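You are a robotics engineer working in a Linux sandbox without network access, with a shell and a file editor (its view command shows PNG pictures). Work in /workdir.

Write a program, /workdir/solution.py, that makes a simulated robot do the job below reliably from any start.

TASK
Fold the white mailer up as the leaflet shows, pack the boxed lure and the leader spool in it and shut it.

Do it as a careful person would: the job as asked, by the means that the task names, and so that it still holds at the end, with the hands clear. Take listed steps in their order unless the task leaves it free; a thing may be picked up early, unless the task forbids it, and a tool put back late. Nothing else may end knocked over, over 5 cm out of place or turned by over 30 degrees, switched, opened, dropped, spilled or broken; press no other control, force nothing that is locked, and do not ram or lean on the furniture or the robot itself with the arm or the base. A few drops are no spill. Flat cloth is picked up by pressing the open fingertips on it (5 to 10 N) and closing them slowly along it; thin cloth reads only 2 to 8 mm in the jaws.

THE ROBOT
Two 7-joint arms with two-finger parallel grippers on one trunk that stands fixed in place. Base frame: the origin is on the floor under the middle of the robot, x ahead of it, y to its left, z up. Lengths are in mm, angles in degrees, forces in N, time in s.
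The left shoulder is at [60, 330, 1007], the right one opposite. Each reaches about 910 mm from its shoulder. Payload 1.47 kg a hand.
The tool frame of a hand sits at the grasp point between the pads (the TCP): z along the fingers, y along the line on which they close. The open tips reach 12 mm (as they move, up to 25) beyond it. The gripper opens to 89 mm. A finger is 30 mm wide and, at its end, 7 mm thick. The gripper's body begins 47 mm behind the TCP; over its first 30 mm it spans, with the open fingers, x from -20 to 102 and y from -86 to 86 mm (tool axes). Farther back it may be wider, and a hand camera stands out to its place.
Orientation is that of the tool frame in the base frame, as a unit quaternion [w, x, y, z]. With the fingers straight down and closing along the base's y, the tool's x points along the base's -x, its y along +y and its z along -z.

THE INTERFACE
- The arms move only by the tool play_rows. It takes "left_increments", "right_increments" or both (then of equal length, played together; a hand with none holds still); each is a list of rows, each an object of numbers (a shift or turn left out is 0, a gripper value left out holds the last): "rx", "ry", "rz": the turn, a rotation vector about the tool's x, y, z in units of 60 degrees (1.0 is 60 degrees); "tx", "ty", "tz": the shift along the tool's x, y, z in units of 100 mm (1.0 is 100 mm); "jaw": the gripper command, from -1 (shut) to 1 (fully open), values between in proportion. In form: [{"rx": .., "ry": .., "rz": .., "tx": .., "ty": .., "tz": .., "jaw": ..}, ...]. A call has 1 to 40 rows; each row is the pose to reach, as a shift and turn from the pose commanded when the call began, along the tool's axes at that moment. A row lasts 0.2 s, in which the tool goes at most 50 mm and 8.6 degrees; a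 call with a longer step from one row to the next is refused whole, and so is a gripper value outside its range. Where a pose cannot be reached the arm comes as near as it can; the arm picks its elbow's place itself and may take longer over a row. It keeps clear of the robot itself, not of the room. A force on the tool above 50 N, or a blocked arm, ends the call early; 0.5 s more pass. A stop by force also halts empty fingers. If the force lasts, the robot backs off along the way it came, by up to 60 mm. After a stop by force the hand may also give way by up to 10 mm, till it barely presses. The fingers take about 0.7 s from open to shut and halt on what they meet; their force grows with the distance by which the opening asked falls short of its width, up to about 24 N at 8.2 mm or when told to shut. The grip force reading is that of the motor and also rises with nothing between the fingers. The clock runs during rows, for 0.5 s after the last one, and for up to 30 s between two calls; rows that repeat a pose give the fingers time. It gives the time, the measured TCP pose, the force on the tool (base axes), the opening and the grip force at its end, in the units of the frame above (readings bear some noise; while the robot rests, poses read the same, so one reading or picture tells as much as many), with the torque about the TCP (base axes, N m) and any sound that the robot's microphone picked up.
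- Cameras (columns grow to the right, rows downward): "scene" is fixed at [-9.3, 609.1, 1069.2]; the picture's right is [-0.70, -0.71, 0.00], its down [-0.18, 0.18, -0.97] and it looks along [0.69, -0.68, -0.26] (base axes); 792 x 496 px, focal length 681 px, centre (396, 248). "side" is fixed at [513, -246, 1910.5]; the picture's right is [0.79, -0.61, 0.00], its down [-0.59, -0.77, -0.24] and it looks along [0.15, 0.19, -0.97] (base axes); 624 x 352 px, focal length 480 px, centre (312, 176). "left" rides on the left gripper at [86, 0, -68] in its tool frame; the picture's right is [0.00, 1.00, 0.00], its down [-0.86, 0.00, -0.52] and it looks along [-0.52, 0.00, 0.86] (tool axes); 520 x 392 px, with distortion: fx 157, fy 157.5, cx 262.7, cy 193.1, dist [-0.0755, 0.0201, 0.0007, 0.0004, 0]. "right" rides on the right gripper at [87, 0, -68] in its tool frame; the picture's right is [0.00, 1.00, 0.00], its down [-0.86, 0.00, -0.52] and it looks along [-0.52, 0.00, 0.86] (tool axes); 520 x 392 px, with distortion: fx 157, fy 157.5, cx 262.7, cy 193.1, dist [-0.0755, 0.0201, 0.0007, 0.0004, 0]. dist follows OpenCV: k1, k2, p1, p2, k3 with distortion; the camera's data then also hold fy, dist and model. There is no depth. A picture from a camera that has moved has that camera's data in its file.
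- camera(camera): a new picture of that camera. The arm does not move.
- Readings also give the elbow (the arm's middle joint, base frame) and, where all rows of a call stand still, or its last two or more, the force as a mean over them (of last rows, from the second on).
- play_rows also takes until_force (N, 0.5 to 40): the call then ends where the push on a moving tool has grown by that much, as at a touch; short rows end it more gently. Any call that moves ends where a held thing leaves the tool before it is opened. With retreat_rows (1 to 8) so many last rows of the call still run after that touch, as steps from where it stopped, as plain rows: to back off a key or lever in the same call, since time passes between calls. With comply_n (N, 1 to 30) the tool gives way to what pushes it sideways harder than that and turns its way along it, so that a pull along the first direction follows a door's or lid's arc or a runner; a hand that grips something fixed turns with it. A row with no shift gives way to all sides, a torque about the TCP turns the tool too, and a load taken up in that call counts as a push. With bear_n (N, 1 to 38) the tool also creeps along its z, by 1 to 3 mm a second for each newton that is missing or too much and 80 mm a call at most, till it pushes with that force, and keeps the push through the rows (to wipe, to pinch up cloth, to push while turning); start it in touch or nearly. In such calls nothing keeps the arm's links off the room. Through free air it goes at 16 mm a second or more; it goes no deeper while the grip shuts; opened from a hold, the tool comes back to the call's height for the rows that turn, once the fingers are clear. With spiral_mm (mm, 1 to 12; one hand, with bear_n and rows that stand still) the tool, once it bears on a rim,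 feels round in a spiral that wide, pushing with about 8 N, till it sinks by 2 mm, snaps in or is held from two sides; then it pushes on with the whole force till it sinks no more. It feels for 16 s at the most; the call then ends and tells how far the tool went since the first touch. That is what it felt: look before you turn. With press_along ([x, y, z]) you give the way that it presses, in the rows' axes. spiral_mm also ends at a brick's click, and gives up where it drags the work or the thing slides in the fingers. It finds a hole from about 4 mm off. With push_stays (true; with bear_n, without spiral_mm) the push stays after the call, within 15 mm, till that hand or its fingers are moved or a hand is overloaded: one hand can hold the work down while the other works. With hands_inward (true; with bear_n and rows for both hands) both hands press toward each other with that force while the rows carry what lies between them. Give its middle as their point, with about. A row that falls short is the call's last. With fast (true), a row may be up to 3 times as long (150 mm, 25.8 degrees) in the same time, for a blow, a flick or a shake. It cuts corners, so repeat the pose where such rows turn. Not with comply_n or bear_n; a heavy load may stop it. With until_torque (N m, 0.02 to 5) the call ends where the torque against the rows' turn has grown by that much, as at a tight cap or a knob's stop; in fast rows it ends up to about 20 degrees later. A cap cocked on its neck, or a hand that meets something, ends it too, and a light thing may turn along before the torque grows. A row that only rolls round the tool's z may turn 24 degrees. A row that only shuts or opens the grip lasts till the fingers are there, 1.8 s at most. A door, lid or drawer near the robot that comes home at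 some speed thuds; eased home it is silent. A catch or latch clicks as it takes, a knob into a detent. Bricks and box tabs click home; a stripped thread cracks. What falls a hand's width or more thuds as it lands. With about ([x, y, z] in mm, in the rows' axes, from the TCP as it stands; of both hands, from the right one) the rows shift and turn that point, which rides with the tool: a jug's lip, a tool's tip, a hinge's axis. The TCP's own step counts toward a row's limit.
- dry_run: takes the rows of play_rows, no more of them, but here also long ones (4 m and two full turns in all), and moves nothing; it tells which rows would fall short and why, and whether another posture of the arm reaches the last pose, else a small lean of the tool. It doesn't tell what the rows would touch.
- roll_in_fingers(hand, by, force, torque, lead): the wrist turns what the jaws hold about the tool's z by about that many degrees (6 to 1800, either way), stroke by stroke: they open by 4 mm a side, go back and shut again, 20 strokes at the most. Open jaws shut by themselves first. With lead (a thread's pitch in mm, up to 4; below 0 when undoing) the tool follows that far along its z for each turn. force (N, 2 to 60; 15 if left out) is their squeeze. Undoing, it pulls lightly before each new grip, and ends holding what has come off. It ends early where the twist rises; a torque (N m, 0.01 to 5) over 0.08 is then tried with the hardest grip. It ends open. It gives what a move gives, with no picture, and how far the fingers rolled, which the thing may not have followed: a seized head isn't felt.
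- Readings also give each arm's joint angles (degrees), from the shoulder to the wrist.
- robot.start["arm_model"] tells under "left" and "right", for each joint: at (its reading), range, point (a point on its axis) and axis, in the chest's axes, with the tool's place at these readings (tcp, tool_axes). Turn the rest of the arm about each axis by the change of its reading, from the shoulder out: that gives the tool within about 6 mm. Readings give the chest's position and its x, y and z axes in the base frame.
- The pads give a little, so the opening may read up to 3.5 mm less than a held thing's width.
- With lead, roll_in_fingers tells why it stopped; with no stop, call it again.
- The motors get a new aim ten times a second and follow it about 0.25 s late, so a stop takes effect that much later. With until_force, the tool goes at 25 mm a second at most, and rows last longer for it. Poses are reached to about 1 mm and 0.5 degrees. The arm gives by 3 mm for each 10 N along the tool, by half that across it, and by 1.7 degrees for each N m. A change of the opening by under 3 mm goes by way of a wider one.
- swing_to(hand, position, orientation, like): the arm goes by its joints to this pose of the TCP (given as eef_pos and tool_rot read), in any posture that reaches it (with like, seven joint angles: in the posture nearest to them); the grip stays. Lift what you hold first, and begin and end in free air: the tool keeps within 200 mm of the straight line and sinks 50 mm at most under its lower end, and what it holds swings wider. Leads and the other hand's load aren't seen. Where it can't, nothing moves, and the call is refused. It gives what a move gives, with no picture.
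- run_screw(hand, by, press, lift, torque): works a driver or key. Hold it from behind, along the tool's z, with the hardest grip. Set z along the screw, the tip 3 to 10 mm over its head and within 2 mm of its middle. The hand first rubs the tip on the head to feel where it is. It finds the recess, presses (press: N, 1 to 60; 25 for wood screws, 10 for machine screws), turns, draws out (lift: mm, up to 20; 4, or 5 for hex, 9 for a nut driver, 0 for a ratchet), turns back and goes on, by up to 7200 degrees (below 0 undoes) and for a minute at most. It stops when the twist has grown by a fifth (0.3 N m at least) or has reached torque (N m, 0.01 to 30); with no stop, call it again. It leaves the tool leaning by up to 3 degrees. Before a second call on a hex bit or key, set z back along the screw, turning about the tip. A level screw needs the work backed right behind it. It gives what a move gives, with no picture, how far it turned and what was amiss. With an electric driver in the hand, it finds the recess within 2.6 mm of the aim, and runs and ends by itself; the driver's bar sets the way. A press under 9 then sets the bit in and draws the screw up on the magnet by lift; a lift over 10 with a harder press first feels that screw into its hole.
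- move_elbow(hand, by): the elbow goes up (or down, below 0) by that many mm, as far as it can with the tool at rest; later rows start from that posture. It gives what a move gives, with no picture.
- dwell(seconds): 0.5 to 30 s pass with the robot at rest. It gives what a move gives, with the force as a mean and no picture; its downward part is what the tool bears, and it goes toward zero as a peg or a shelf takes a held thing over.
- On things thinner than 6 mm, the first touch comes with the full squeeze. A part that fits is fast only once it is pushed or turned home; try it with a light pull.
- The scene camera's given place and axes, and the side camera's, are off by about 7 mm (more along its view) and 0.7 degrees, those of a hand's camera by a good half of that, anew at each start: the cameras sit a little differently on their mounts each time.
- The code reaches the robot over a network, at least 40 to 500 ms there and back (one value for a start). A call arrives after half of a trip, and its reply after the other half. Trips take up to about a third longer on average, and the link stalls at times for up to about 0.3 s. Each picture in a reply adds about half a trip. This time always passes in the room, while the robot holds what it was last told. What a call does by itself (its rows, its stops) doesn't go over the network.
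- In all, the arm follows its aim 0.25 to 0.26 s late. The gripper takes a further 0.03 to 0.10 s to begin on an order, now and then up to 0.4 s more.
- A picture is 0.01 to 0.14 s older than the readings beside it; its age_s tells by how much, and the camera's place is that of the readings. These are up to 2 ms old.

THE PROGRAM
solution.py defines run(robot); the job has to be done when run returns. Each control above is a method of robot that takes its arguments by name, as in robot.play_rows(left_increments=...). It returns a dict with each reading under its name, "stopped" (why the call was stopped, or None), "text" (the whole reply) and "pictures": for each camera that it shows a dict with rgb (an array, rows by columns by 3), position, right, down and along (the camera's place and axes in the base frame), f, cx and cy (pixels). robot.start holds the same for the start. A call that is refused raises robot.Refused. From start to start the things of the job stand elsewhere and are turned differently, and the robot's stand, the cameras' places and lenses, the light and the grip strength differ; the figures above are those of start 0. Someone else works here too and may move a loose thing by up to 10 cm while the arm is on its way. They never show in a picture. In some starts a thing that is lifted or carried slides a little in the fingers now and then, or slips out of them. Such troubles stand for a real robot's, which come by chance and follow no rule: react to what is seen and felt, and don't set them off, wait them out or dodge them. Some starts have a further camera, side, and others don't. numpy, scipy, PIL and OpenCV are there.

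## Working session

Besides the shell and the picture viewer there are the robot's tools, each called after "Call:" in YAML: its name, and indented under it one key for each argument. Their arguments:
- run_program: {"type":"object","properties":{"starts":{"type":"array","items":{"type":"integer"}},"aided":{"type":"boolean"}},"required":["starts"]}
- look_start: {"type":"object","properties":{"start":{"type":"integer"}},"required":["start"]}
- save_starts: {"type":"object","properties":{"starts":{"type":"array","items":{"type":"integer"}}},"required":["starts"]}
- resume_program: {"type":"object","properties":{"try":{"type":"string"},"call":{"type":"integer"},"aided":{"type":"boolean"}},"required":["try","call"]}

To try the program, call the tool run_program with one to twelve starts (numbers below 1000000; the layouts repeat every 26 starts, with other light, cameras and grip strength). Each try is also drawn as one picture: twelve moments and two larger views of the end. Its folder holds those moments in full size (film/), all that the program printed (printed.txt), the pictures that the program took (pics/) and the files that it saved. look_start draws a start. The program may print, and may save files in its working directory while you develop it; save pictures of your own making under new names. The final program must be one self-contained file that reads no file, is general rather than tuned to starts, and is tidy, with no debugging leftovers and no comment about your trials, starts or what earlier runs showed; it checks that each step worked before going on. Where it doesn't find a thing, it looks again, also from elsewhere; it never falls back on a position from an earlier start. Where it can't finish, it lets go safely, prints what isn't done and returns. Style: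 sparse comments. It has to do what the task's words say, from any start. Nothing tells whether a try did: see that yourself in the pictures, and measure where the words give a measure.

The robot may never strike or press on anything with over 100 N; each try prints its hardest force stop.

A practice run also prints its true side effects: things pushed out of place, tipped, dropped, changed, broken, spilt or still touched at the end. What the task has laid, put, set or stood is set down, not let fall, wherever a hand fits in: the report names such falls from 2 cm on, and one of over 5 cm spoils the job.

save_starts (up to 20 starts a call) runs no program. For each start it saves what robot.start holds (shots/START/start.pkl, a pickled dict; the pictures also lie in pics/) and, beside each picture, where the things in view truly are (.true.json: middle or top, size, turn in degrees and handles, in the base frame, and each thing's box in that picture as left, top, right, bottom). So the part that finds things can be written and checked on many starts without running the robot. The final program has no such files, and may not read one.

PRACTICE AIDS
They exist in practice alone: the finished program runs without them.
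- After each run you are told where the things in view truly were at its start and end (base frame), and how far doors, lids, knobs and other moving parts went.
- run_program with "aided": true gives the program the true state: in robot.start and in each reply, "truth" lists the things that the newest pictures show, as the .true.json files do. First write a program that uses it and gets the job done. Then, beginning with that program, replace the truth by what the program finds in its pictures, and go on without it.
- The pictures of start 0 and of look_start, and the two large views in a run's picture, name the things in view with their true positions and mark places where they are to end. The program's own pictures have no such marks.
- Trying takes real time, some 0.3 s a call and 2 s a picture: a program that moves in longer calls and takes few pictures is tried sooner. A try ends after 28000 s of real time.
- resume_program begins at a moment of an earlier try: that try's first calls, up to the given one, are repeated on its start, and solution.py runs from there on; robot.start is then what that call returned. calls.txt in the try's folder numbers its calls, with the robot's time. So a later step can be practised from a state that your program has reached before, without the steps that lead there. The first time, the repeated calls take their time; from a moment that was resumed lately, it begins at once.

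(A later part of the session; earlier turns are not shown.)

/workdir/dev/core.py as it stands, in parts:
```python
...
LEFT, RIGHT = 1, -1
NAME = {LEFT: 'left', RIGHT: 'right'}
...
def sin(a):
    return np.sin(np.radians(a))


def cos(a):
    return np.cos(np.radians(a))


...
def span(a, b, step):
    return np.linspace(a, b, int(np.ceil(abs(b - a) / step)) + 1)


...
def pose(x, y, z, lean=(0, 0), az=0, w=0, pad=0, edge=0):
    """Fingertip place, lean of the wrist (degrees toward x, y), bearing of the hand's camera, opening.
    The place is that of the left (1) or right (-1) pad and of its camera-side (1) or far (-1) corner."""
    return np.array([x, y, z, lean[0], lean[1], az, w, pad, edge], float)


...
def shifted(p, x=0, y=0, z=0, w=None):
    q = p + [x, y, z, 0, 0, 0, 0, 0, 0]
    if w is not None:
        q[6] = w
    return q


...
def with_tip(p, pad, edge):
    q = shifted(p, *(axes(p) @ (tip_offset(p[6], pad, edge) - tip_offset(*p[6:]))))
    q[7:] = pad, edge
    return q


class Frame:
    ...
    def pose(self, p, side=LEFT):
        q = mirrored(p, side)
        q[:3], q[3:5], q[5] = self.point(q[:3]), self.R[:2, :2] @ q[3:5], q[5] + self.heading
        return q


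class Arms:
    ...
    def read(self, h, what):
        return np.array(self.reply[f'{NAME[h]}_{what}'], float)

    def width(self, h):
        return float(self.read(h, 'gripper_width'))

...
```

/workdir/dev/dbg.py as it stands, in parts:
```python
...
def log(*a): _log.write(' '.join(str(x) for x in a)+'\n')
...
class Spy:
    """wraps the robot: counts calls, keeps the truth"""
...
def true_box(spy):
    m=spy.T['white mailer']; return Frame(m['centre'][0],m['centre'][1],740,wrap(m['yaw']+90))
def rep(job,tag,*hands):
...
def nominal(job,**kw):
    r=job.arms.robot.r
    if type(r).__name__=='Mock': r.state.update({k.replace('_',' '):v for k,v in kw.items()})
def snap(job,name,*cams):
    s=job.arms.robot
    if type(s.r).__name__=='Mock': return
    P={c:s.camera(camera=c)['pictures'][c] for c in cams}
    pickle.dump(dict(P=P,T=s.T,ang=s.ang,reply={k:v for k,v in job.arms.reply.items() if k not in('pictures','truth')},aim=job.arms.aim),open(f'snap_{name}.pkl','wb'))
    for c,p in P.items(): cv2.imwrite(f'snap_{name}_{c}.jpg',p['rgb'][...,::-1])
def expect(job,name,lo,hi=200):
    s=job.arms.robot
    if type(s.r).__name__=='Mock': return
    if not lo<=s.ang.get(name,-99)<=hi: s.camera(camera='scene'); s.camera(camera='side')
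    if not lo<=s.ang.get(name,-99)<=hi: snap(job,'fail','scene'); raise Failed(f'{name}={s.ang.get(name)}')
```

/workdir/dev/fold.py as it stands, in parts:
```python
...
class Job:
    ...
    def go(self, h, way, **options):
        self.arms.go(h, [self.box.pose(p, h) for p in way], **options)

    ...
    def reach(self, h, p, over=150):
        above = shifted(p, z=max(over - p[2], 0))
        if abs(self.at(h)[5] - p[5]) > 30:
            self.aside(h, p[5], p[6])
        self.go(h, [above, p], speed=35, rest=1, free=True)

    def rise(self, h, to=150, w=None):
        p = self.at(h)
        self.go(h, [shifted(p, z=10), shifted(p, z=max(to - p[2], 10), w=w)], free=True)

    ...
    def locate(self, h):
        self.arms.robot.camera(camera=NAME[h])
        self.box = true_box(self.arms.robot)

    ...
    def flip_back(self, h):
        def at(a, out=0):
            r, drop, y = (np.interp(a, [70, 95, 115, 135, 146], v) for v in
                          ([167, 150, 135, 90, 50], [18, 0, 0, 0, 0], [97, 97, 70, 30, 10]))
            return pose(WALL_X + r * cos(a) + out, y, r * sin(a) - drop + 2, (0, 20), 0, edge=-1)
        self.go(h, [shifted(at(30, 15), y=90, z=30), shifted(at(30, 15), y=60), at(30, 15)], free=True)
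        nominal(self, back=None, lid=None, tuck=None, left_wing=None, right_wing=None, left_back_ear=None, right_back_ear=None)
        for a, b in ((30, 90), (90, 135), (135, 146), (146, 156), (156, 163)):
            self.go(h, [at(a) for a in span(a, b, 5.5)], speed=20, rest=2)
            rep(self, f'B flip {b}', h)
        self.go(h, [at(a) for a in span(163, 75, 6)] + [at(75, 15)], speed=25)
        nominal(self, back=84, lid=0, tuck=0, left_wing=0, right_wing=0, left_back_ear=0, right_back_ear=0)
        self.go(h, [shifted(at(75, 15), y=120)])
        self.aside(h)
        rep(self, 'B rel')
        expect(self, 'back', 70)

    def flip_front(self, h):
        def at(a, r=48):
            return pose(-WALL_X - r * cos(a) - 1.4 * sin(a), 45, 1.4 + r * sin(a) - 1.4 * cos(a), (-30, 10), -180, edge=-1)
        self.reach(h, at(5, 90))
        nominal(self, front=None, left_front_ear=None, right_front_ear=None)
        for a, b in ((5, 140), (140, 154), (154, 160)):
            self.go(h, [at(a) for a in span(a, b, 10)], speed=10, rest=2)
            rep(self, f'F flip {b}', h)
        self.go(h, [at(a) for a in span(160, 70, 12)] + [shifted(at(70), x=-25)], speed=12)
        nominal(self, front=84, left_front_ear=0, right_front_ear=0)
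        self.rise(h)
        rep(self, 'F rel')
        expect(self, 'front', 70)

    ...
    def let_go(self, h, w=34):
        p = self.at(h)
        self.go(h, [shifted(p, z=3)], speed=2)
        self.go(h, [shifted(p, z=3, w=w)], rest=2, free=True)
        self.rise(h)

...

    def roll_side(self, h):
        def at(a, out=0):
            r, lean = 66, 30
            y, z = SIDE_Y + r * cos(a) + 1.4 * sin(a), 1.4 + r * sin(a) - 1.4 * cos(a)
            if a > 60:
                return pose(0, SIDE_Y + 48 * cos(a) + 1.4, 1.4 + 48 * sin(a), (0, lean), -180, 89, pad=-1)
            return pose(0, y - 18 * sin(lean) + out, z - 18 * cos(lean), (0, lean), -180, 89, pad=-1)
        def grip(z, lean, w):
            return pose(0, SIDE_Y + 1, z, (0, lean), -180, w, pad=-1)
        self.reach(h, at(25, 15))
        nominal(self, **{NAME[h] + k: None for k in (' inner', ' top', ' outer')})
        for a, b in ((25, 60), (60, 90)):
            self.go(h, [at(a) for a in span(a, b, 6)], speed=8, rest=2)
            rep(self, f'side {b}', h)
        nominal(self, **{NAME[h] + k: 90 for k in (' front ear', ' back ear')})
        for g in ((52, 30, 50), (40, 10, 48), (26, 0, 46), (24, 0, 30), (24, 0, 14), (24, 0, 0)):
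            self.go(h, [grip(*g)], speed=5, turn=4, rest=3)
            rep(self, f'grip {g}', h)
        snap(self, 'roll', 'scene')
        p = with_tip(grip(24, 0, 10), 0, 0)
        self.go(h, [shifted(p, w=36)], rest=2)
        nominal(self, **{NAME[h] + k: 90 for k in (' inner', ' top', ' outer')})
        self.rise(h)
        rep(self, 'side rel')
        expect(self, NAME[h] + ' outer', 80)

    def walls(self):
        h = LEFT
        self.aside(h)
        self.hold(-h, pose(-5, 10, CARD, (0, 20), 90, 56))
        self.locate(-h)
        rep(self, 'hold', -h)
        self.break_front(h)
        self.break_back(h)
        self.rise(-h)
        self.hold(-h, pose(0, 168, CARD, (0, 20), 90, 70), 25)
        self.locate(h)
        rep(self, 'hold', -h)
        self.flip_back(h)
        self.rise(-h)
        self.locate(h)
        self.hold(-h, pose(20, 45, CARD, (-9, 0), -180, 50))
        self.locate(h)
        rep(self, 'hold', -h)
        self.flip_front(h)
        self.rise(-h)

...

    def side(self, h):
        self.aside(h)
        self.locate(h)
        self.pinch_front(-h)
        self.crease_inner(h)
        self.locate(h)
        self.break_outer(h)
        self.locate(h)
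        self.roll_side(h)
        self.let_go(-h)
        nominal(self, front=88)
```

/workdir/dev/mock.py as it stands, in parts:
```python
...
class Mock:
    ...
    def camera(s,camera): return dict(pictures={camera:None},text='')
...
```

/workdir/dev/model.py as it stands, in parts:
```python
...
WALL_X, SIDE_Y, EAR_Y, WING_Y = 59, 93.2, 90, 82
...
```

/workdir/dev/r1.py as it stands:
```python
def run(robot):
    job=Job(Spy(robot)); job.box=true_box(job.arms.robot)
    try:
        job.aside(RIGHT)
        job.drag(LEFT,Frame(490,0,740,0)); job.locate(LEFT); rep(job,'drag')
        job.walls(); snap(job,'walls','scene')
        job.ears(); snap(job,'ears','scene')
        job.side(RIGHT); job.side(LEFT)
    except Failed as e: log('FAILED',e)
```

Call:
run_program:
  starts: [23]
  aided: true

```text
start 23: the program ran to its end; ended at 365 s after 159 calls; force stops 1, the hardest at 51 N; side effects: mailer front is still touched; mailer right roll is still touched; mailer right inner is still touched; picture: runs/022_start23/film.png
truly, at the start (base frame, mm): white mailer middle [572.0, 48.0, 741.0], turned -94.0 degrees; boxed lure middle [781.0, 262.0, 749.0], turned 99.0 degrees; white mailer inside top [576.0, 47.0, 743.0], turned -94.0 degrees; leader spool middle [652.0, -338.0, 748.0], turned 86.0 degrees; white mailer right inner wall middle [557.0, -143.0, 741.0], turned to 0.0 degrees (shut 90.0, open 0.0); white mailer right wall top middle [559.0, -110.0, 741.0], turned to 0.0 degrees (shut 90.0, open 0.0); white mailer right outer wall middle [562.0, -76.0, 741.0], turned to -0.0 degrees (shut 90.0, open 0.0); white mailer right back ear middle [651.0, -75.0, 741.0], turned to 0.0 degrees (shut 90.0, open 0.0); white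 mailer right front ear middle [475.0, -61.0, 741.0], turned to -0.0 degrees (shut 90.0, open 0.0); white mailer right lid wing middle [741.0, -70.0, 741.0], turned to 0.0 degrees (shut 90.0, open 0.0); white mailer back wall middle [661.0, 41.0, 741.0], turned to -0.0 degrees (shut 90.0, open 0.0); white mailer front wall middle [483.0, 55.0, 741.0], turned to 0.0 degrees (shut 90.0, open 0.0); white mailer lid middle [749.0, 34.0, 741.0], turned to -0.0 degrees (shut 90.0, open 0.0)
truly, at the end (base frame, mm): white mailer middle [509.0, 26.0, 742.0], turned -89.0 degrees; boxed lure middle [781.0, 262.0, 749.0], turned 99.0 degrees; white mailer inside top [513.0, 27.0, 743.0], turned -89.0 degrees; leader spool middle [652.0, -338.0, 748.0], turned 86.0 degrees; white mailer right inner wall middle [510.0, -61.0, 836.0], turned to 39.7 degrees (shut 90.0, open 0.0); white mailer right wall top middle [511.0, -74.0, 806.0], turned to -7.0 degrees (shut 90.0, open 0.0); white mailer front wall middle [449.0, 25.0, 772.0], turned to 89.3 degrees (shut 90.0, open 0.0); white mailer right outer wall middle [511.0, -70.0, 772.0], turned to 84.1 degrees (shut 90.0, open 0.0); white mailer right front ear middle [477.0, -65.0, 771.0], turned to 89.1 degrees (shut 90.0, open 0.0); white mailer right back ear middle [555.0, -64.0, 778.0], turned to 87.2 degrees (shut 90.0, open 0.0); white mailer left front ear middle [473.0, 121.0, 771.0], turned to 77.4 degrees (shut 90.0, open 0.0); white mailer right lid wing middle [609.0, -76.0, 854.0], turned to 0.1 degrees (shut 90.0, open 0.0); white mailer back wall middle [578.0, 28.0, 770.0], turned to 70.5 degrees (shut 90.0, open 0.0); white mailer left outer wall middle [506.0, 150.0, 742.0], turned to 0.1 degrees (shut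 90.0, open 0.0); white mailer left back ear middle [552.0, 127.0, 777.0], turned to 69.2 degrees (shut 90.0, open 0.0); white mailer lid middle [607.0, 28.0, 853.0], turned to 0.3 degrees (shut 90.0, open 0.0)
truly, parts that move: white mailer right inner wall turns from 90 (shut) to 0 (open) degrees: 0 at the start, 0 to 142.6 on the way, 39.7 at the end; white mailer right wall top turns from 90 (shut) to 0 (open) degrees: 0 at the start, -22.3 to 11.3 on the way, -7 at the end; white mailer right outer wall turns from 90 (shut) to 0 (open) degrees: -0 at the start, -0 to 90.4 on the way, 84.1 at the end; white mailer right back ear turns from 90 (shut) to 0 (open) degrees: 0 at the start, -22.2 to 134.6 on the way, 87.2 at the end; white mailer right front ear turns from 90 (shut) to 0 (open) degrees: -0 at the start, -38.3 to 146.9 on the way, 89.1 at the end; white mailer right lid wing turns from 90 (shut) to 0 (open) degrees: 0 at the start, 0 to 0.2 on the way, 0.1 at the end; white mailer back wall turns from 90 (shut) to 0 (open) degrees: -0 at the start, -0 to 146.9 on the way, 70.5 at the end; white mailer front wall turns from 90 (shut) to 0 (open) degrees: 0 at the start, 0 to 149.8 on the way, 89.3 at the end
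```

```bash
cd /workdir; ./lg 100 | grep -v 'held thing'
```

```text
runs/022_start23
[10] drag: M[510, 21, 741, 0, 0]
[18] hold: rF[-2.  -1.6 20.6] w57
[21] F up: lF[-3.2  0.6 -1.9] w0 F=47
[23] F rel: F=21
[26] B push: lF[7.  0.5 0.1] w71
[27] B twist: lF[4.9 1.4 0. ] w71 B=2 L=2
[28] B 35: lF[5.1 2.  1.4] w71 B=23 L=15 lw=13
[29] B 68: lF[1.1 1.3 0.1] w70 B=62 L=11 lw=9
[31] B rel: B=25 L=0 lw=1
[39] hold: rF[-3.5  0.1 24.2] w73
[41] B flip 90: lF[ 1.1 -0.2  0.1] w0 B=84 L=8 M[508, 21, 742, 1, 0]
[42] B flip 135: lF[0.8 0.  1. ] w0 B=134 L=5
[43] B flip 146: lF[2.3 1.4 9.3] w0 rbe=-6 B=140 L=2 lbe=-6
[44] B flip 156: lF[ 3.3  3.4 15.1] w0 rbe=-14 B=143 lbe=-14
[45] B flip 163: lF[ 4.4  3.4 19.3] w0 rbe=-22 B=147 lbe=-22
[48] B rel: rbe=-9 B=82 lbe=-9
[58] hold: rF[-3.2 -2.3 20.1] w52
[61] F flip 140: lF[-4.1  1.6  4.8] w0 rfe=-4 F=137 lfe=-4
[62] F flip 154: lF[-9.2  5.2 12.4] w0 rfe=-24 F=146 lfe=-24
[63] F flip 160: lF[-10.2   7.6  16. ] w0 rfe=-38 F=150 lfe=-38
[65] F rel: rfe=-16 F=82 lfe=-16
[76] pinch F: rF[-3.3  0.1 11.6] w3 B=79 F=90
[81] left back ear 45: lF[0.7 0.6 0.1] w0 B=87 lbe=41 M[509, 17, 741, -1, 0]
[82] left back ear 90: lF[0.7 0.8 0.3] w0 lbe=83
[83] left back ear 145: lF[-0.   0.8  0.3] w0 B=78 lbe=134
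[86] ear rel: lbe=69
[89] left front ear 45: lF[-0.8  0.2  0.1] w0 lfe=34
[90] left front ear 90: lF[ 0.   0.8 -0.1] w0 lfe=84
[91] left front ear 145: lF[ 0.7  1.  -0. ] w0 lfe=148
[94] ear rel: lfe=78
[104] pinch F: lF[-1.6 -0.1 11.3] w3 B=76 M[506, 19, 742, 0, 0]
[108] right back ear 45: rF[ 0.8 -0.7  0.1] w0 rbe=42 B=86 M[508, 23, 741, 1, 0]
[109] right back ear 90: rF[ 0.2 -0.4  0.4] w0 rbe=84 B=88
[110] right back ear 145: rF[-0.1 -0.6  0.4] w0 rbe=135 B=78
[113] ear rel: rbe=70
[116] right front ear 45: rF[-1.2 -0.4 -0.2] w0 rfe=35
[117] right front ear 90: rF[-0.4 -0.9 -0.2] w0 rfe=87
[118] right front ear 145: rF[ 0.8 -1.2  0. ] w0 rfe=147
[121] ear rel: rfe=76
[132] pinch F: lF[-1.2 -0.1 10.6] w3 B=75 M[506, 22, 742, 0, 0]
[135] inner push: rF[-0.2 -5.1  2. ] w66
[136] inner twist: rF[ 1.  -5.1  0.2] w66 ri=2 rt=2 M[506, 24, 742, 0, 0]
[137] inner up: rF[-0.3 -1.8  3.5] w66 ri=66 rt=9 ro=5
[142] inner flip: rF[ 0.3 -1.2  1.1] w0 ri=143 rt=11 ro=1 rbe=73
[144] inner rel: ri=74 rt=2 rbe=70
[148] pinch inner: rF[-1.2 -1.1  0.1] w3 ri=87 M[506, 22, 742, 0, 0]
[149] outer up: rF[-0.1 -2.5  1.1] w3 ri=62 ro=52 rbe=74 rfe=86 B=72
[152] outer rel: ri=74 ro=23 rbe=70 rfe=81
[155] side 60: rF[-1.8 -6.2  5.6] w89 ri=49 rt=-0 ro=57 rbe=76 rfe=87 M[507, 25, 741, 1, 0]
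[156] side 90: rF[-1.4 -4.2  9.4] w89 ri=41 rt=-22 ro=85 rbe=88 rfe=89 B=70
[157] grip (52, 30, 50): rF[-0.3 -1.8  8.4] w50 ri=6 rt=-13 ro=88
[158] grip (40, 10, 48): rF[-6.5 -3.4 26.9] w50 ri=32 rt=-18 ro=90 rbe=90
  [159] STOP stopped in row 6 (right hand): the force on the tool passed its limit at 51 N (the readings are from after the
FAILED stopped in row 6 (right hand): the force on the tool passed its limit at 51 N (the readings are from after the stop); the commanded pose is now the measured one
```

```bash
cd /workdir/dev; python3 - <<'EOF'
s=open('fold.py').read()
s=s.replace("(135, 146), (146, 156), (156, 163))","(135, 147))").replace("span(163, 75, 6)","span(147, 75, 6)")
s=s.replace("((5, 140), (140, 154), (154, 160))","((5, 146),)").replace("span(160, 70, 12)","span(146, 70, 12)")
a=s.index("    def roll_side"); b=s.index("    def walls")
s=s[:a]+'''    def roll_side(self, h, first):
        def at(a, out=0):
            r = np.interp(a, [35, 70], [66, 52])
            deep = np.interp(a, [35, 70], [13, 0])
            y, z = SIDE_Y + r * cos(a) + 1.4 * sin(a), 1.4 + r * sin(a) - 1.4 * cos(a)
            return pose(-5, y - (deep - out) * sin(55), z - (deep - out) * cos(55), (0, 55), -180, 89, pad=-1)
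        def grip(z, lean, w):
            return pose(-5, SIDE_Y + 1, z, (-10 * (1 - lean / 55), lean), -180, w, pad=-1)
        self.reach(h, shifted(at(19, 25), z=3))
        nominal(self, **{NAME[h] + k: None for k in (' inner', ' top', ' outer')})
        for a, b in ((19, 35), (35, 60), (60, 90)):
            self.go(h, [at(a) for a in span(a, b, 6)], speed=8, rest=2)
            rep(self, f'side {b}', h)
        nominal(self, **{NAME[h] + k: 90 for k in (' front ear', ' back ear')})
        for g in ((52, 35, 62), (48, 15, 48), (34, 0, 44)):
            self.go(h, [grip(*g)], speed=8, turn=5, rest=2)
            rep(self, f'grip {g}', h)
        if first:
            self.let_go(-h)
            rep(self, 'F free', h)
            nudge = pose(175, 45, 198, (0, 15), 90, pad=-1)
            self.go(-h, [shifted(self.at(-h), z=130), shifted(nudge, z=70), nudge], speed=35, free=True)
            nominal(self, back=None, lid=None, tuck=None, left_wing=None, right_wing=None, left_back_ear=None, right_back_ear=None)
            self.go(-h, [shifted(nudge, x=-110, z=10)], speed=15, rest=2)
            rep(self, 'nudge', h, -h)
        for g in ((24, 0, 30), (22, 0, 20), (22, 0, 14), (22, 0, 9), (22, 0, 0)):
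            self.go(h, [grip(*g)], speed=5, turn=4, rest=3)
            rep(self, f'grip {g}', h)
        snap(self, 'roll', 'scene', 'side')
        rep(self, 'snap', h)
        p = with_tip(grip(22, 0, 10), 0, 0)
        self.go(h, [shifted(p, z=-4, w=0)], speed=2, rest=3)
        rep(self, 'down', h)
        self.go(h, [shifted(p, w=36)], rest=2)
        nominal(self, **{NAME[h] + k: 90 for k in (' inner', ' top', ' outer')})
        self.rise(h)
        rep(self, 'side rel')
        if first:
            self.go(-h, [shifted(nudge, x=-80, z=10), shifted(nudge, x=-80, z=80), shifted(nudge, x=-200, y=150, z=80)], speed=35)
            nominal(self, back=86, lid=0, tuck=0, left_wing=0, right_wing=0, left_back_ear=80, right_back_ear=80)
        else:
            self.let_go(-h)
        rep(self, 'all rel')
        expect(self, NAME[h] + ' outer', 80)

'''+s[b:]
s=s.replace("def side(self, h):","def side(self, h, first):").replace("""        self.roll_side(h)
        self.let_go(-h)
""","""        self.roll_side(h, first)
""")
open('fold.py','w').write(s)
EOF
cat >> dbg.py <<'EOF'
def resume(robot):
    job=Job(Spy(robot)); a=job.arms
    for h in NAME:
        if a.width(h)<6: a.aim[h][6]=0
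    a.robot.camera(camera='side'); job.box=true_box(a.robot); rep(job,'resume'); return job
EOF
sed -i 's/job.side(RIGHT); job.side(LEFT)/job.side(RIGHT,True); job.side(LEFT,False)/' r1.py
cat > r2.py <<'EOF'
def run(robot):
    job=resume(robot)
    try:
        job.locate(RIGHT); job.roll_side(RIGHT,True)
    except Failed as e: log('FAILED',e)
EOF
./mk fold.py r1.py; python3 mock.py "(490,0,740,0)" | grep -v ': $' | sed -n '/inner push/,$p' | head -22; ./mk fold.py r2.py
```

```text
inner push: r.j7=3
side 35: r.j7=0 r.link-table=9
side 60: r.j2=5
side 90: r.j2=4 r.tip-rbe=1
grip (52, 35, 62): r.j2=7
grip (34, 0, 44): r.tip-rbe=2
F free: HANDS=24
grip (24, 0, 30): r.j2=6
grip (22, 0, 20): r.j2=6
grip (22, 0, 14): r.j2=6
grip (22, 0, 9): r.j2=6
grip (22, 0, 0): r.j2=6
down: r.j2=6
side rel: r.j2=6
pinch F: r.j7=1 r.j2=0
inner push: l.j7=4
side 35: l.j7=0 l.link-table=9
side 60: l.j2=5
side 90: l.j2=4 l.tip-lbe=-1
grip (52, 35, 62): l.j2=7
grip (34, 0, 44): l.tip-lbe=2
grip (24, 0, 30): l.tip-lbe=3 l.j2=6
```

Call:
resume_program:
  try: "022_start23"
  call: 152
  aided: true

```text
start 23: the program ran to its end; ended at 361 s after 13 calls; force stops 1, the hardest at 50 N; side effects: none; picture: runs/023_start23/film.png
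truly, at the start (base frame, mm): white mailer middle [572.0, 48.0, 741.0], turned -94.0 degrees; boxed lure middle [781.0, 262.0, 749.0], turned 99.0 degrees; white mailer inside top [576.0, 47.0, 743.0], turned -94.0 degrees; leader spool middle [652.0, -338.0, 748.0], turned 86.0 degrees; white mailer right inner wall middle [557.0, -143.0, 741.0], turned to 0.0 degrees (shut 90.0, open 0.0); white mailer right wall top middle [559.0, -110.0, 741.0], turned to 0.0 degrees (shut 90.0, open 0.0); white mailer right outer wall middle [562.0, -76.0, 741.0], turned to -0.0 degrees (shut 90.0, open 0.0); white mailer right back ear middle [651.0, -75.0, 741.0], turned to 0.0 degrees (shut 90.0, open 0.0); white mailer right front ear middle [475.0, -61.0, 741.0], turned to -0.0 degrees (shut 90.0, open 0.0); white mailer right lid wing middle [741.0, -70.0, 741.0], turned to 0.0 degrees (shut 90.0, open 0.0); white mailer back wall middle [661.0, 41.0, 741.0], turned to -0.0 degrees (shut 90.0, open 0.0); white mailer front wall middle [483.0, 55.0, 741.0], turned to 0.0 degrees (shut 90.0, open 0.0); white mailer lid middle [749.0, 34.0, 741.0], turned to -0.0 degrees (shut 90.0, open 0.0)
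truly, at the end (base frame, mm): white mailer middle [559.0, 39.0, 741.0], turned -94.0 degrees; boxed lure middle [781.0, 262.0, 749.0], turned 99.0 degrees; white mailer inside top [563.0, 38.0, 743.0], turned -94.0 degrees; leader spool middle [652.0, -338.0, 748.0], turned 86.0 degrees; white mailer right outer wall middle [551.0, -85.0, 742.0], turned to 0.0 degrees (shut 90.0, open 0.0); white mailer right wall top middle [548.0, -119.0, 742.0], turned to -0.0 degrees (shut 90.0, open 0.0); white mailer right front ear middle [463.0, -72.0, 742.0], turned to 0.1 degrees (shut 90.0, open 0.0); white mailer right back ear middle [639.0, -83.0, 742.0], turned to 0.2 degrees (shut 90.0, open 0.0); white mailer front wall middle [469.0, 44.0, 742.0], turned to 0.0 degrees (shut 90.0, open 0.0); white mailer right inner wall middle [546.0, -152.0, 742.0], turned to 0.0 degrees (shut 90.0, open 0.0); white mailer back wall middle [648.0, 33.0, 741.0], turned to -0.0 degrees (shut 90.0, open 0.0); white mailer right lid wing middle [730.0, -77.0, 742.0], turned to 0.0 degrees (shut 90.0, open 0.0); white mailer left outer wall middle [566.0, 162.0, 742.0], turned to 0.0 degrees (shut 90.0, open 0.0); white mailer lid middle [736.0, 27.0, 741.0], turned to -0.0 degrees (shut 90.0, open 0.0); white mailer left front ear middle [478.0, 160.0, 742.0], turned to 0.0 degrees (shut 90.0, open 0.0); white mailer left back ear middle [654.0, 149.0, 742.0], turned to 0.5 degrees (shut 90.0, open 0.0)
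truly, parts that move: white mailer right inner wall turns from 90 (shut) to 0 (open) degrees: 0 at the start, 0 to 0 on the way, 0 at the end; white mailer right wall top turns from 90 (shut) to 0 (open) degrees: 0 at the start, 0 to 0 on the way, -0 at the end; white mailer right outer wall turns from 90 (shut) to 0 (open) degrees: -0 at the start, -0 to -0 on the way, 0 at the end; white mailer right back ear turns from 90 (shut) to 0 (open) degrees: 0 at the start, 0 to 0.2 on the way, 0.2 at the end; white mailer right front ear turns from 90 (shut) to 0 (open) degrees: -0 at the start, -0 to 0.1 on the way, 0.1 at the end; white mailer right lid wing turns from 90 (shut) to 0 (open) degrees: 0 at the start, 0 to 0 on the way, 0 at the end; white mailer back wall turns from 90 (shut) to 0 (open) degrees: -0 at the start, -0 to -0 on the way, -0 at the end; white mailer front wall turns from 90 (shut) to 0 (open) degrees: 0 at the start, 0 to 0.1 on the way, 0 at the end
```

```bash
cd /workdir; ./lg 100 | grep -v 'held thing'
```

```text
runs/023_start23
[1] resume: M[559, 39, 741, -4, 0]
[4] side 35: rF[ 0.1 -0.1  0. ] w89
[5] side 60: rF[ 0.   0.  -0.2] w89
[6] side 90: rF[0.1 0.1 0.3] w89
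[7] grip (52, 35, 62): rF[ 0.3  0.2 -0.1] w62
[8] grip (48, 15, 48): rF[-0.2  0.2 -0.4] w49
[9] grip (34, 0, 44): rF[ 0.1 -0.1 -0. ] w44
[12] F free: rF[0.4 0.2 0.3] w44
FAILED left hand out of reach, approached as far as the arm can: row 12 (row 12: the arm is stretched; short by 21.0 mm and 6.0 degrees)
```

```bash
cd /workdir/dev; ls -la; cat mk; cat ../lg; wc -l *.py; cat core.py
```

```text
total 104
drwxr-xr-x 2 agent agent  4096 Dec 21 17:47 .
drwxr-xr-x 7 agent agent  4096 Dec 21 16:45 ..
-rw-r--r-- 1 agent agent  7302 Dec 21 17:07 core.py
-rw-r--r-- 1 agent agent  3135 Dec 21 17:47 dbg.py
-rw-r--r-- 1 agent agent  1043 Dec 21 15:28 e1.py
-rw-r--r-- 1 agent agent   770 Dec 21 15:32 e2.py
-rw-r--r-- 1 agent agent  1618 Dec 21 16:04 e3.py
-rw-r--r-- 1 agent agent  1100 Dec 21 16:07 e4.py
-rw-r--r-- 1 agent agent  1121 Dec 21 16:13 e5.py
-rw-r--r-- 1 agent agent  1726 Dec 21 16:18 e6.py
-rw-r--r-- 1 agent agent  2616 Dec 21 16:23 e7.py
-rw-r--r-- 1 agent agent 12909 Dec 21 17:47 fold.py
-rw-r--r-- 1 agent agent  2433 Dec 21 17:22 kin.py
-rw-r--r-- 1 agent agent  6766 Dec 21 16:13 lib0.py
-rwxr-xr-x 1 agent agent    79 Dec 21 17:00 mk
-rw-r--r-- 1 agent agent  6260 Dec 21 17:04 mock.py
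-rw-r--r-- 1 agent agent  2564 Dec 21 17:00 model.py
-rw-r--r-- 1 agent agent   368 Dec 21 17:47 r1.py
-rw-r--r-- 1 agent agent   140 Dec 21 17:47 r2.py
-rw-r--r-- 1 agent agent   886 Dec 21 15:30 vis0.py
#!/bin/bash
cd /workdir/dev; cat core.py model.py dbg.py "$@" > ../solution.py
#!/bin/bash
cd /workdir; d=$(ls -dt runs/* | head -1); echo $d; cut -c1-${W:-230} $d/log.txt | tail -${1:-60}; tail -12 $d/printed.txt
  200 core.py
   64 dbg.py
   18 e1.py
   15 e2.py
   29 e3.py
   22 e4.py
   19 e5.py
   38 e6.py
   47 e7.py
  288 fold.py
   42 kin.py
  123 lib0.py
  102 mock.py
   53 model.py
    9 r1.py
    5 r2.py
   19 vis0.py
 1093 total
import numpy as np
import cv2
from scipy.spatial.transform import Rotation as Rot

LEFT, RIGHT = 1, -1
NAME = {LEFT: 'left', RIGHT: 'right'}


class Failed(Exception):
    pass


def sin(a):
    return np.sin(np.radians(a))


def cos(a):
    return np.cos(np.radians(a))


def turn_z(a):
    return np.array([[cos(a), -sin(a), 0], [sin(a), cos(a), 0], [0, 0, 1]])


def wrap(a, period=360):
    return (a + period / 2) % period - period / 2


def span(a, b, step):
    return np.linspace(a, b, int(np.ceil(abs(b - a) / step)) + 1)


# ---------------------------------------------------------------- hand poses

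def pose(x, y, z, lean=(0, 0), az=0, w=0, pad=0, edge=0):
    """Fingertip place, lean of the wrist (degrees toward x, y), bearing of the hand's camera, opening.
    The place is that of the left (1) or right (-1) pad and of its camera-side (1) or far (-1) corner."""
    return np.array([x, y, z, lean[0], lean[1], az, w, pad, edge], float)


def mirrored(p, side):
    return p * [1, side, 1, 1, side, side, 1, side, 1]


def shifted(p, x=0, y=0, z=0, w=None):
    q = p + [x, y, z, 0, 0, 0, 0, 0, 0]
    if w is not None:
        q[6] = w
    return q


def axes(p):
    lean = Rot.from_rotvec(np.radians([-p[4], p[3], 0])).as_matrix()
    return lean @ turn_z(p[5]) @ np.diag([1., -1, -1])


def backed(p, by, w=None):
    return shifted(p, *(-by * axes(p)[:, 2]), w=w)


def tip_offset(w, pad, edge):
    reach = np.interp(w, [0, 10, 20, 40, 60, 75, 89], [24.6, 25.2, 25.3, 24.3, 21.0, 17.3, 12.5])
    return np.array([15 * edge, -pad * w / 2, reach])


def tcp(p):
    R = axes(p)
    return p[:3] - R @ tip_offset(*p[6:]), R


def with_tip(p, pad, edge):
    q = shifted(p, *(axes(p) @ (tip_offset(p[6], pad, edge) - tip_offset(*p[6:]))))
    q[7:] = pad, edge
    return q


class Frame:
    def __init__(self, x, y, z, heading):
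        self.origin, self.heading, self.R = np.array([x, y, z], float), heading, turn_z(heading)

    def point(self, p):
        return np.asarray(p, float) @ self.R.T + self.origin

    def local(self, p):
        return (np.asarray(p, float) - self.origin) @ self.R

    def pose(self, p, side=LEFT):
        q = mirrored(p, side)
        q[:3], q[3:5], q[5] = self.point(q[:3]), self.R[:2, :2] @ q[3:5], q[5] + self.heading
        return q


class Arms:
    def __init__(self, robot):
        self.robot, self.reply = robot, robot.start
        self.aim, self.sent, self.sounds = {}, {}, ''
        for h in NAME:
            az = self.measured(h, pose(0, 0, 0))[5]
            x, y = self.read(h, 'eef_pos')[:2]
            roll = h * self.read(h, 'joint angles')[6] + np.degrees(np.arctan2(y - 330 * h, x - 60))
            self.aim[h] = pose(0, 0, 0, az=roll + wrap(az - roll), w=self.width(h))
            self.settle(h)

    def read(self, h, what):
        return np.array(self.reply[f'{NAME[h]}_{what}'], float)

    def width(self, h):
        return float(self.read(h, 'gripper_width'))

    def force(self, h):
        return self.read(h, 'mean force' if f'{NAME[h]}_mean force' in self.reply else 'contact_force')

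    def measured(self, h, like):
        R = Rot.from_quat(np.roll(self.read(h, 'tool_rot'), -1)).as_matrix()
        up = -R[:, 2]
        lean = up[:2] / max(np.hypot(*up[:2]), 1e-9) * np.degrees(np.arccos(np.clip(up[2], -1, 1)))
        ahead = axes(pose(0, 0, 0, lean)).T @ R[:, 0]
        az = like[5] + wrap(np.degrees(np.arctan2(-ahead[1], ahead[0])) - like[5])
        return pose(*(self.read(h, 'eef_pos') + R @ tip_offset(*like[6:])), lean, az, *like[6:])

    def settle(self, h):
        """Take the measured pose of an unloaded hand as its commanded one."""
        self.aim[h] = self.measured(h, self.aim[h])
        self.sent[h] = tcp(self.aim[h])

    def steps(self, h, way, speed, turn):
        p, out = self.aim[h], []
        for q in way:
            p = with_tip(p, *q[7:])
            (a, Ra), (b, Rb) = tcp(p), tcp(q)
            angle = np.linalg.norm(q[3:5] - p[3:5]) + abs(q[5] - p[5])
            n = max(np.linalg.norm(b - a) / speed, np.linalg.norm(q[:3] - p[:3]) / speed, angle / turn,
                    abs(q[6] - p[6]) / 22, 1)
            out += list(np.linspace(p, q, int(np.ceil(n - 1e-6)) + 1)[1:])
            p = q
        return out

    def play(self, plan, **options):
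        for h, steps in plan.items():
            at, R0 = self.sent[h]
            rows = options[NAME[h] + '_increments'] = []
            for p in steps:
                t, R = tcp(p)
                values = [*(R0.T @ (t - at) / 100), *(Rot.from_matrix(R0.T @ R).as_rotvec(degrees=True) / 60),
                          np.clip(p[6] / 44.5 - 1, -1, 1)]
                rows.append(dict(zip(('tx', 'ty', 'tz', 'rx', 'ry', 'rz', 'jaw'), map(float, values))))
        self.reply = self.robot.play_rows(**options)
        self.sounds += str(self.reply.get('sound', ''))
        for h, steps in plan.items():
            self.aim[h], self.sent[h] = steps[-1], tcp(steps[-1])
        short = [k for k in self.reply if 'out of reach' in k]
        return self.reply['stopped'] or (short[0] + ': ' + str(self.reply[short[0]]) if short else None)

    def move(self, ways, speed=30, turn=8, rest=0, free=False):
        """Follow the ways of one or both hands. A call that ends early though nothing is in the way goes on."""
        plan = {h: self.steps(h, way, speed, turn) for h, way in ways.items()}
        n = max(map(len, plan.values())) + rest
        plan = {h: s + s[-1:] * (n - len(s)) for h, s in plan.items()}
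        lead = max(plan, key=lambda h: np.ptp(np.array(plan[h]), axis=0).sum())
        for _ in range(12):
            kept = dict(self.aim)
            why = self.play({h: s[:40] for h, s in plan.items()})
            if why:
                for h in NAME:
                    self.settle(h)
                if 'left the tool' not in why:
                    raise Failed(why)
                here = self.measured(lead, plan[lead][0])
                k = int(np.argmin([np.abs(p - here)[:6].sum() for p in plan[lead][:40]]))
                plan = {h: plan[h][k:] if h in plan else [kept[h]] * (len(plan[lead]) - k) for h in NAME}
                plan = {h: s[:1] + s for h, s in plan.items()}
                continue
            plan = {h: s[40:] for h, s in plan.items()}
            if not plan[lead]:
                break
        else:
            raise Failed('a move was stopped again and again')
        if free:
            for h in ways:
                self.settle(h)

    def go(self, h, way, **options):
        self.move({h: way}, **options)

    def touch(self, h, to, force, speed=4):
        """Go toward a pose until the push has grown by the force; tells whether it did."""
        why = self.play({h: self.steps(h, [to], speed, 4)[:40]}, until_force=force)
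        if why:
            self.settle(h)
            if 'out of reach' in why:
                raise Failed(why)
        return bool(why)

    def press(self, h, force, rounds=2):
        """Bear straight down with that force, and with none sideways."""
        for _ in range(rounds):
            error = self.force(h) - [0, 0, force]
            if np.linalg.norm(error) < 3:
                break
            self.go(h, [shifted(self.aim[h], *np.clip(error * [.22, .22, .33], -6, 6))], speed=4, rest=2)
```

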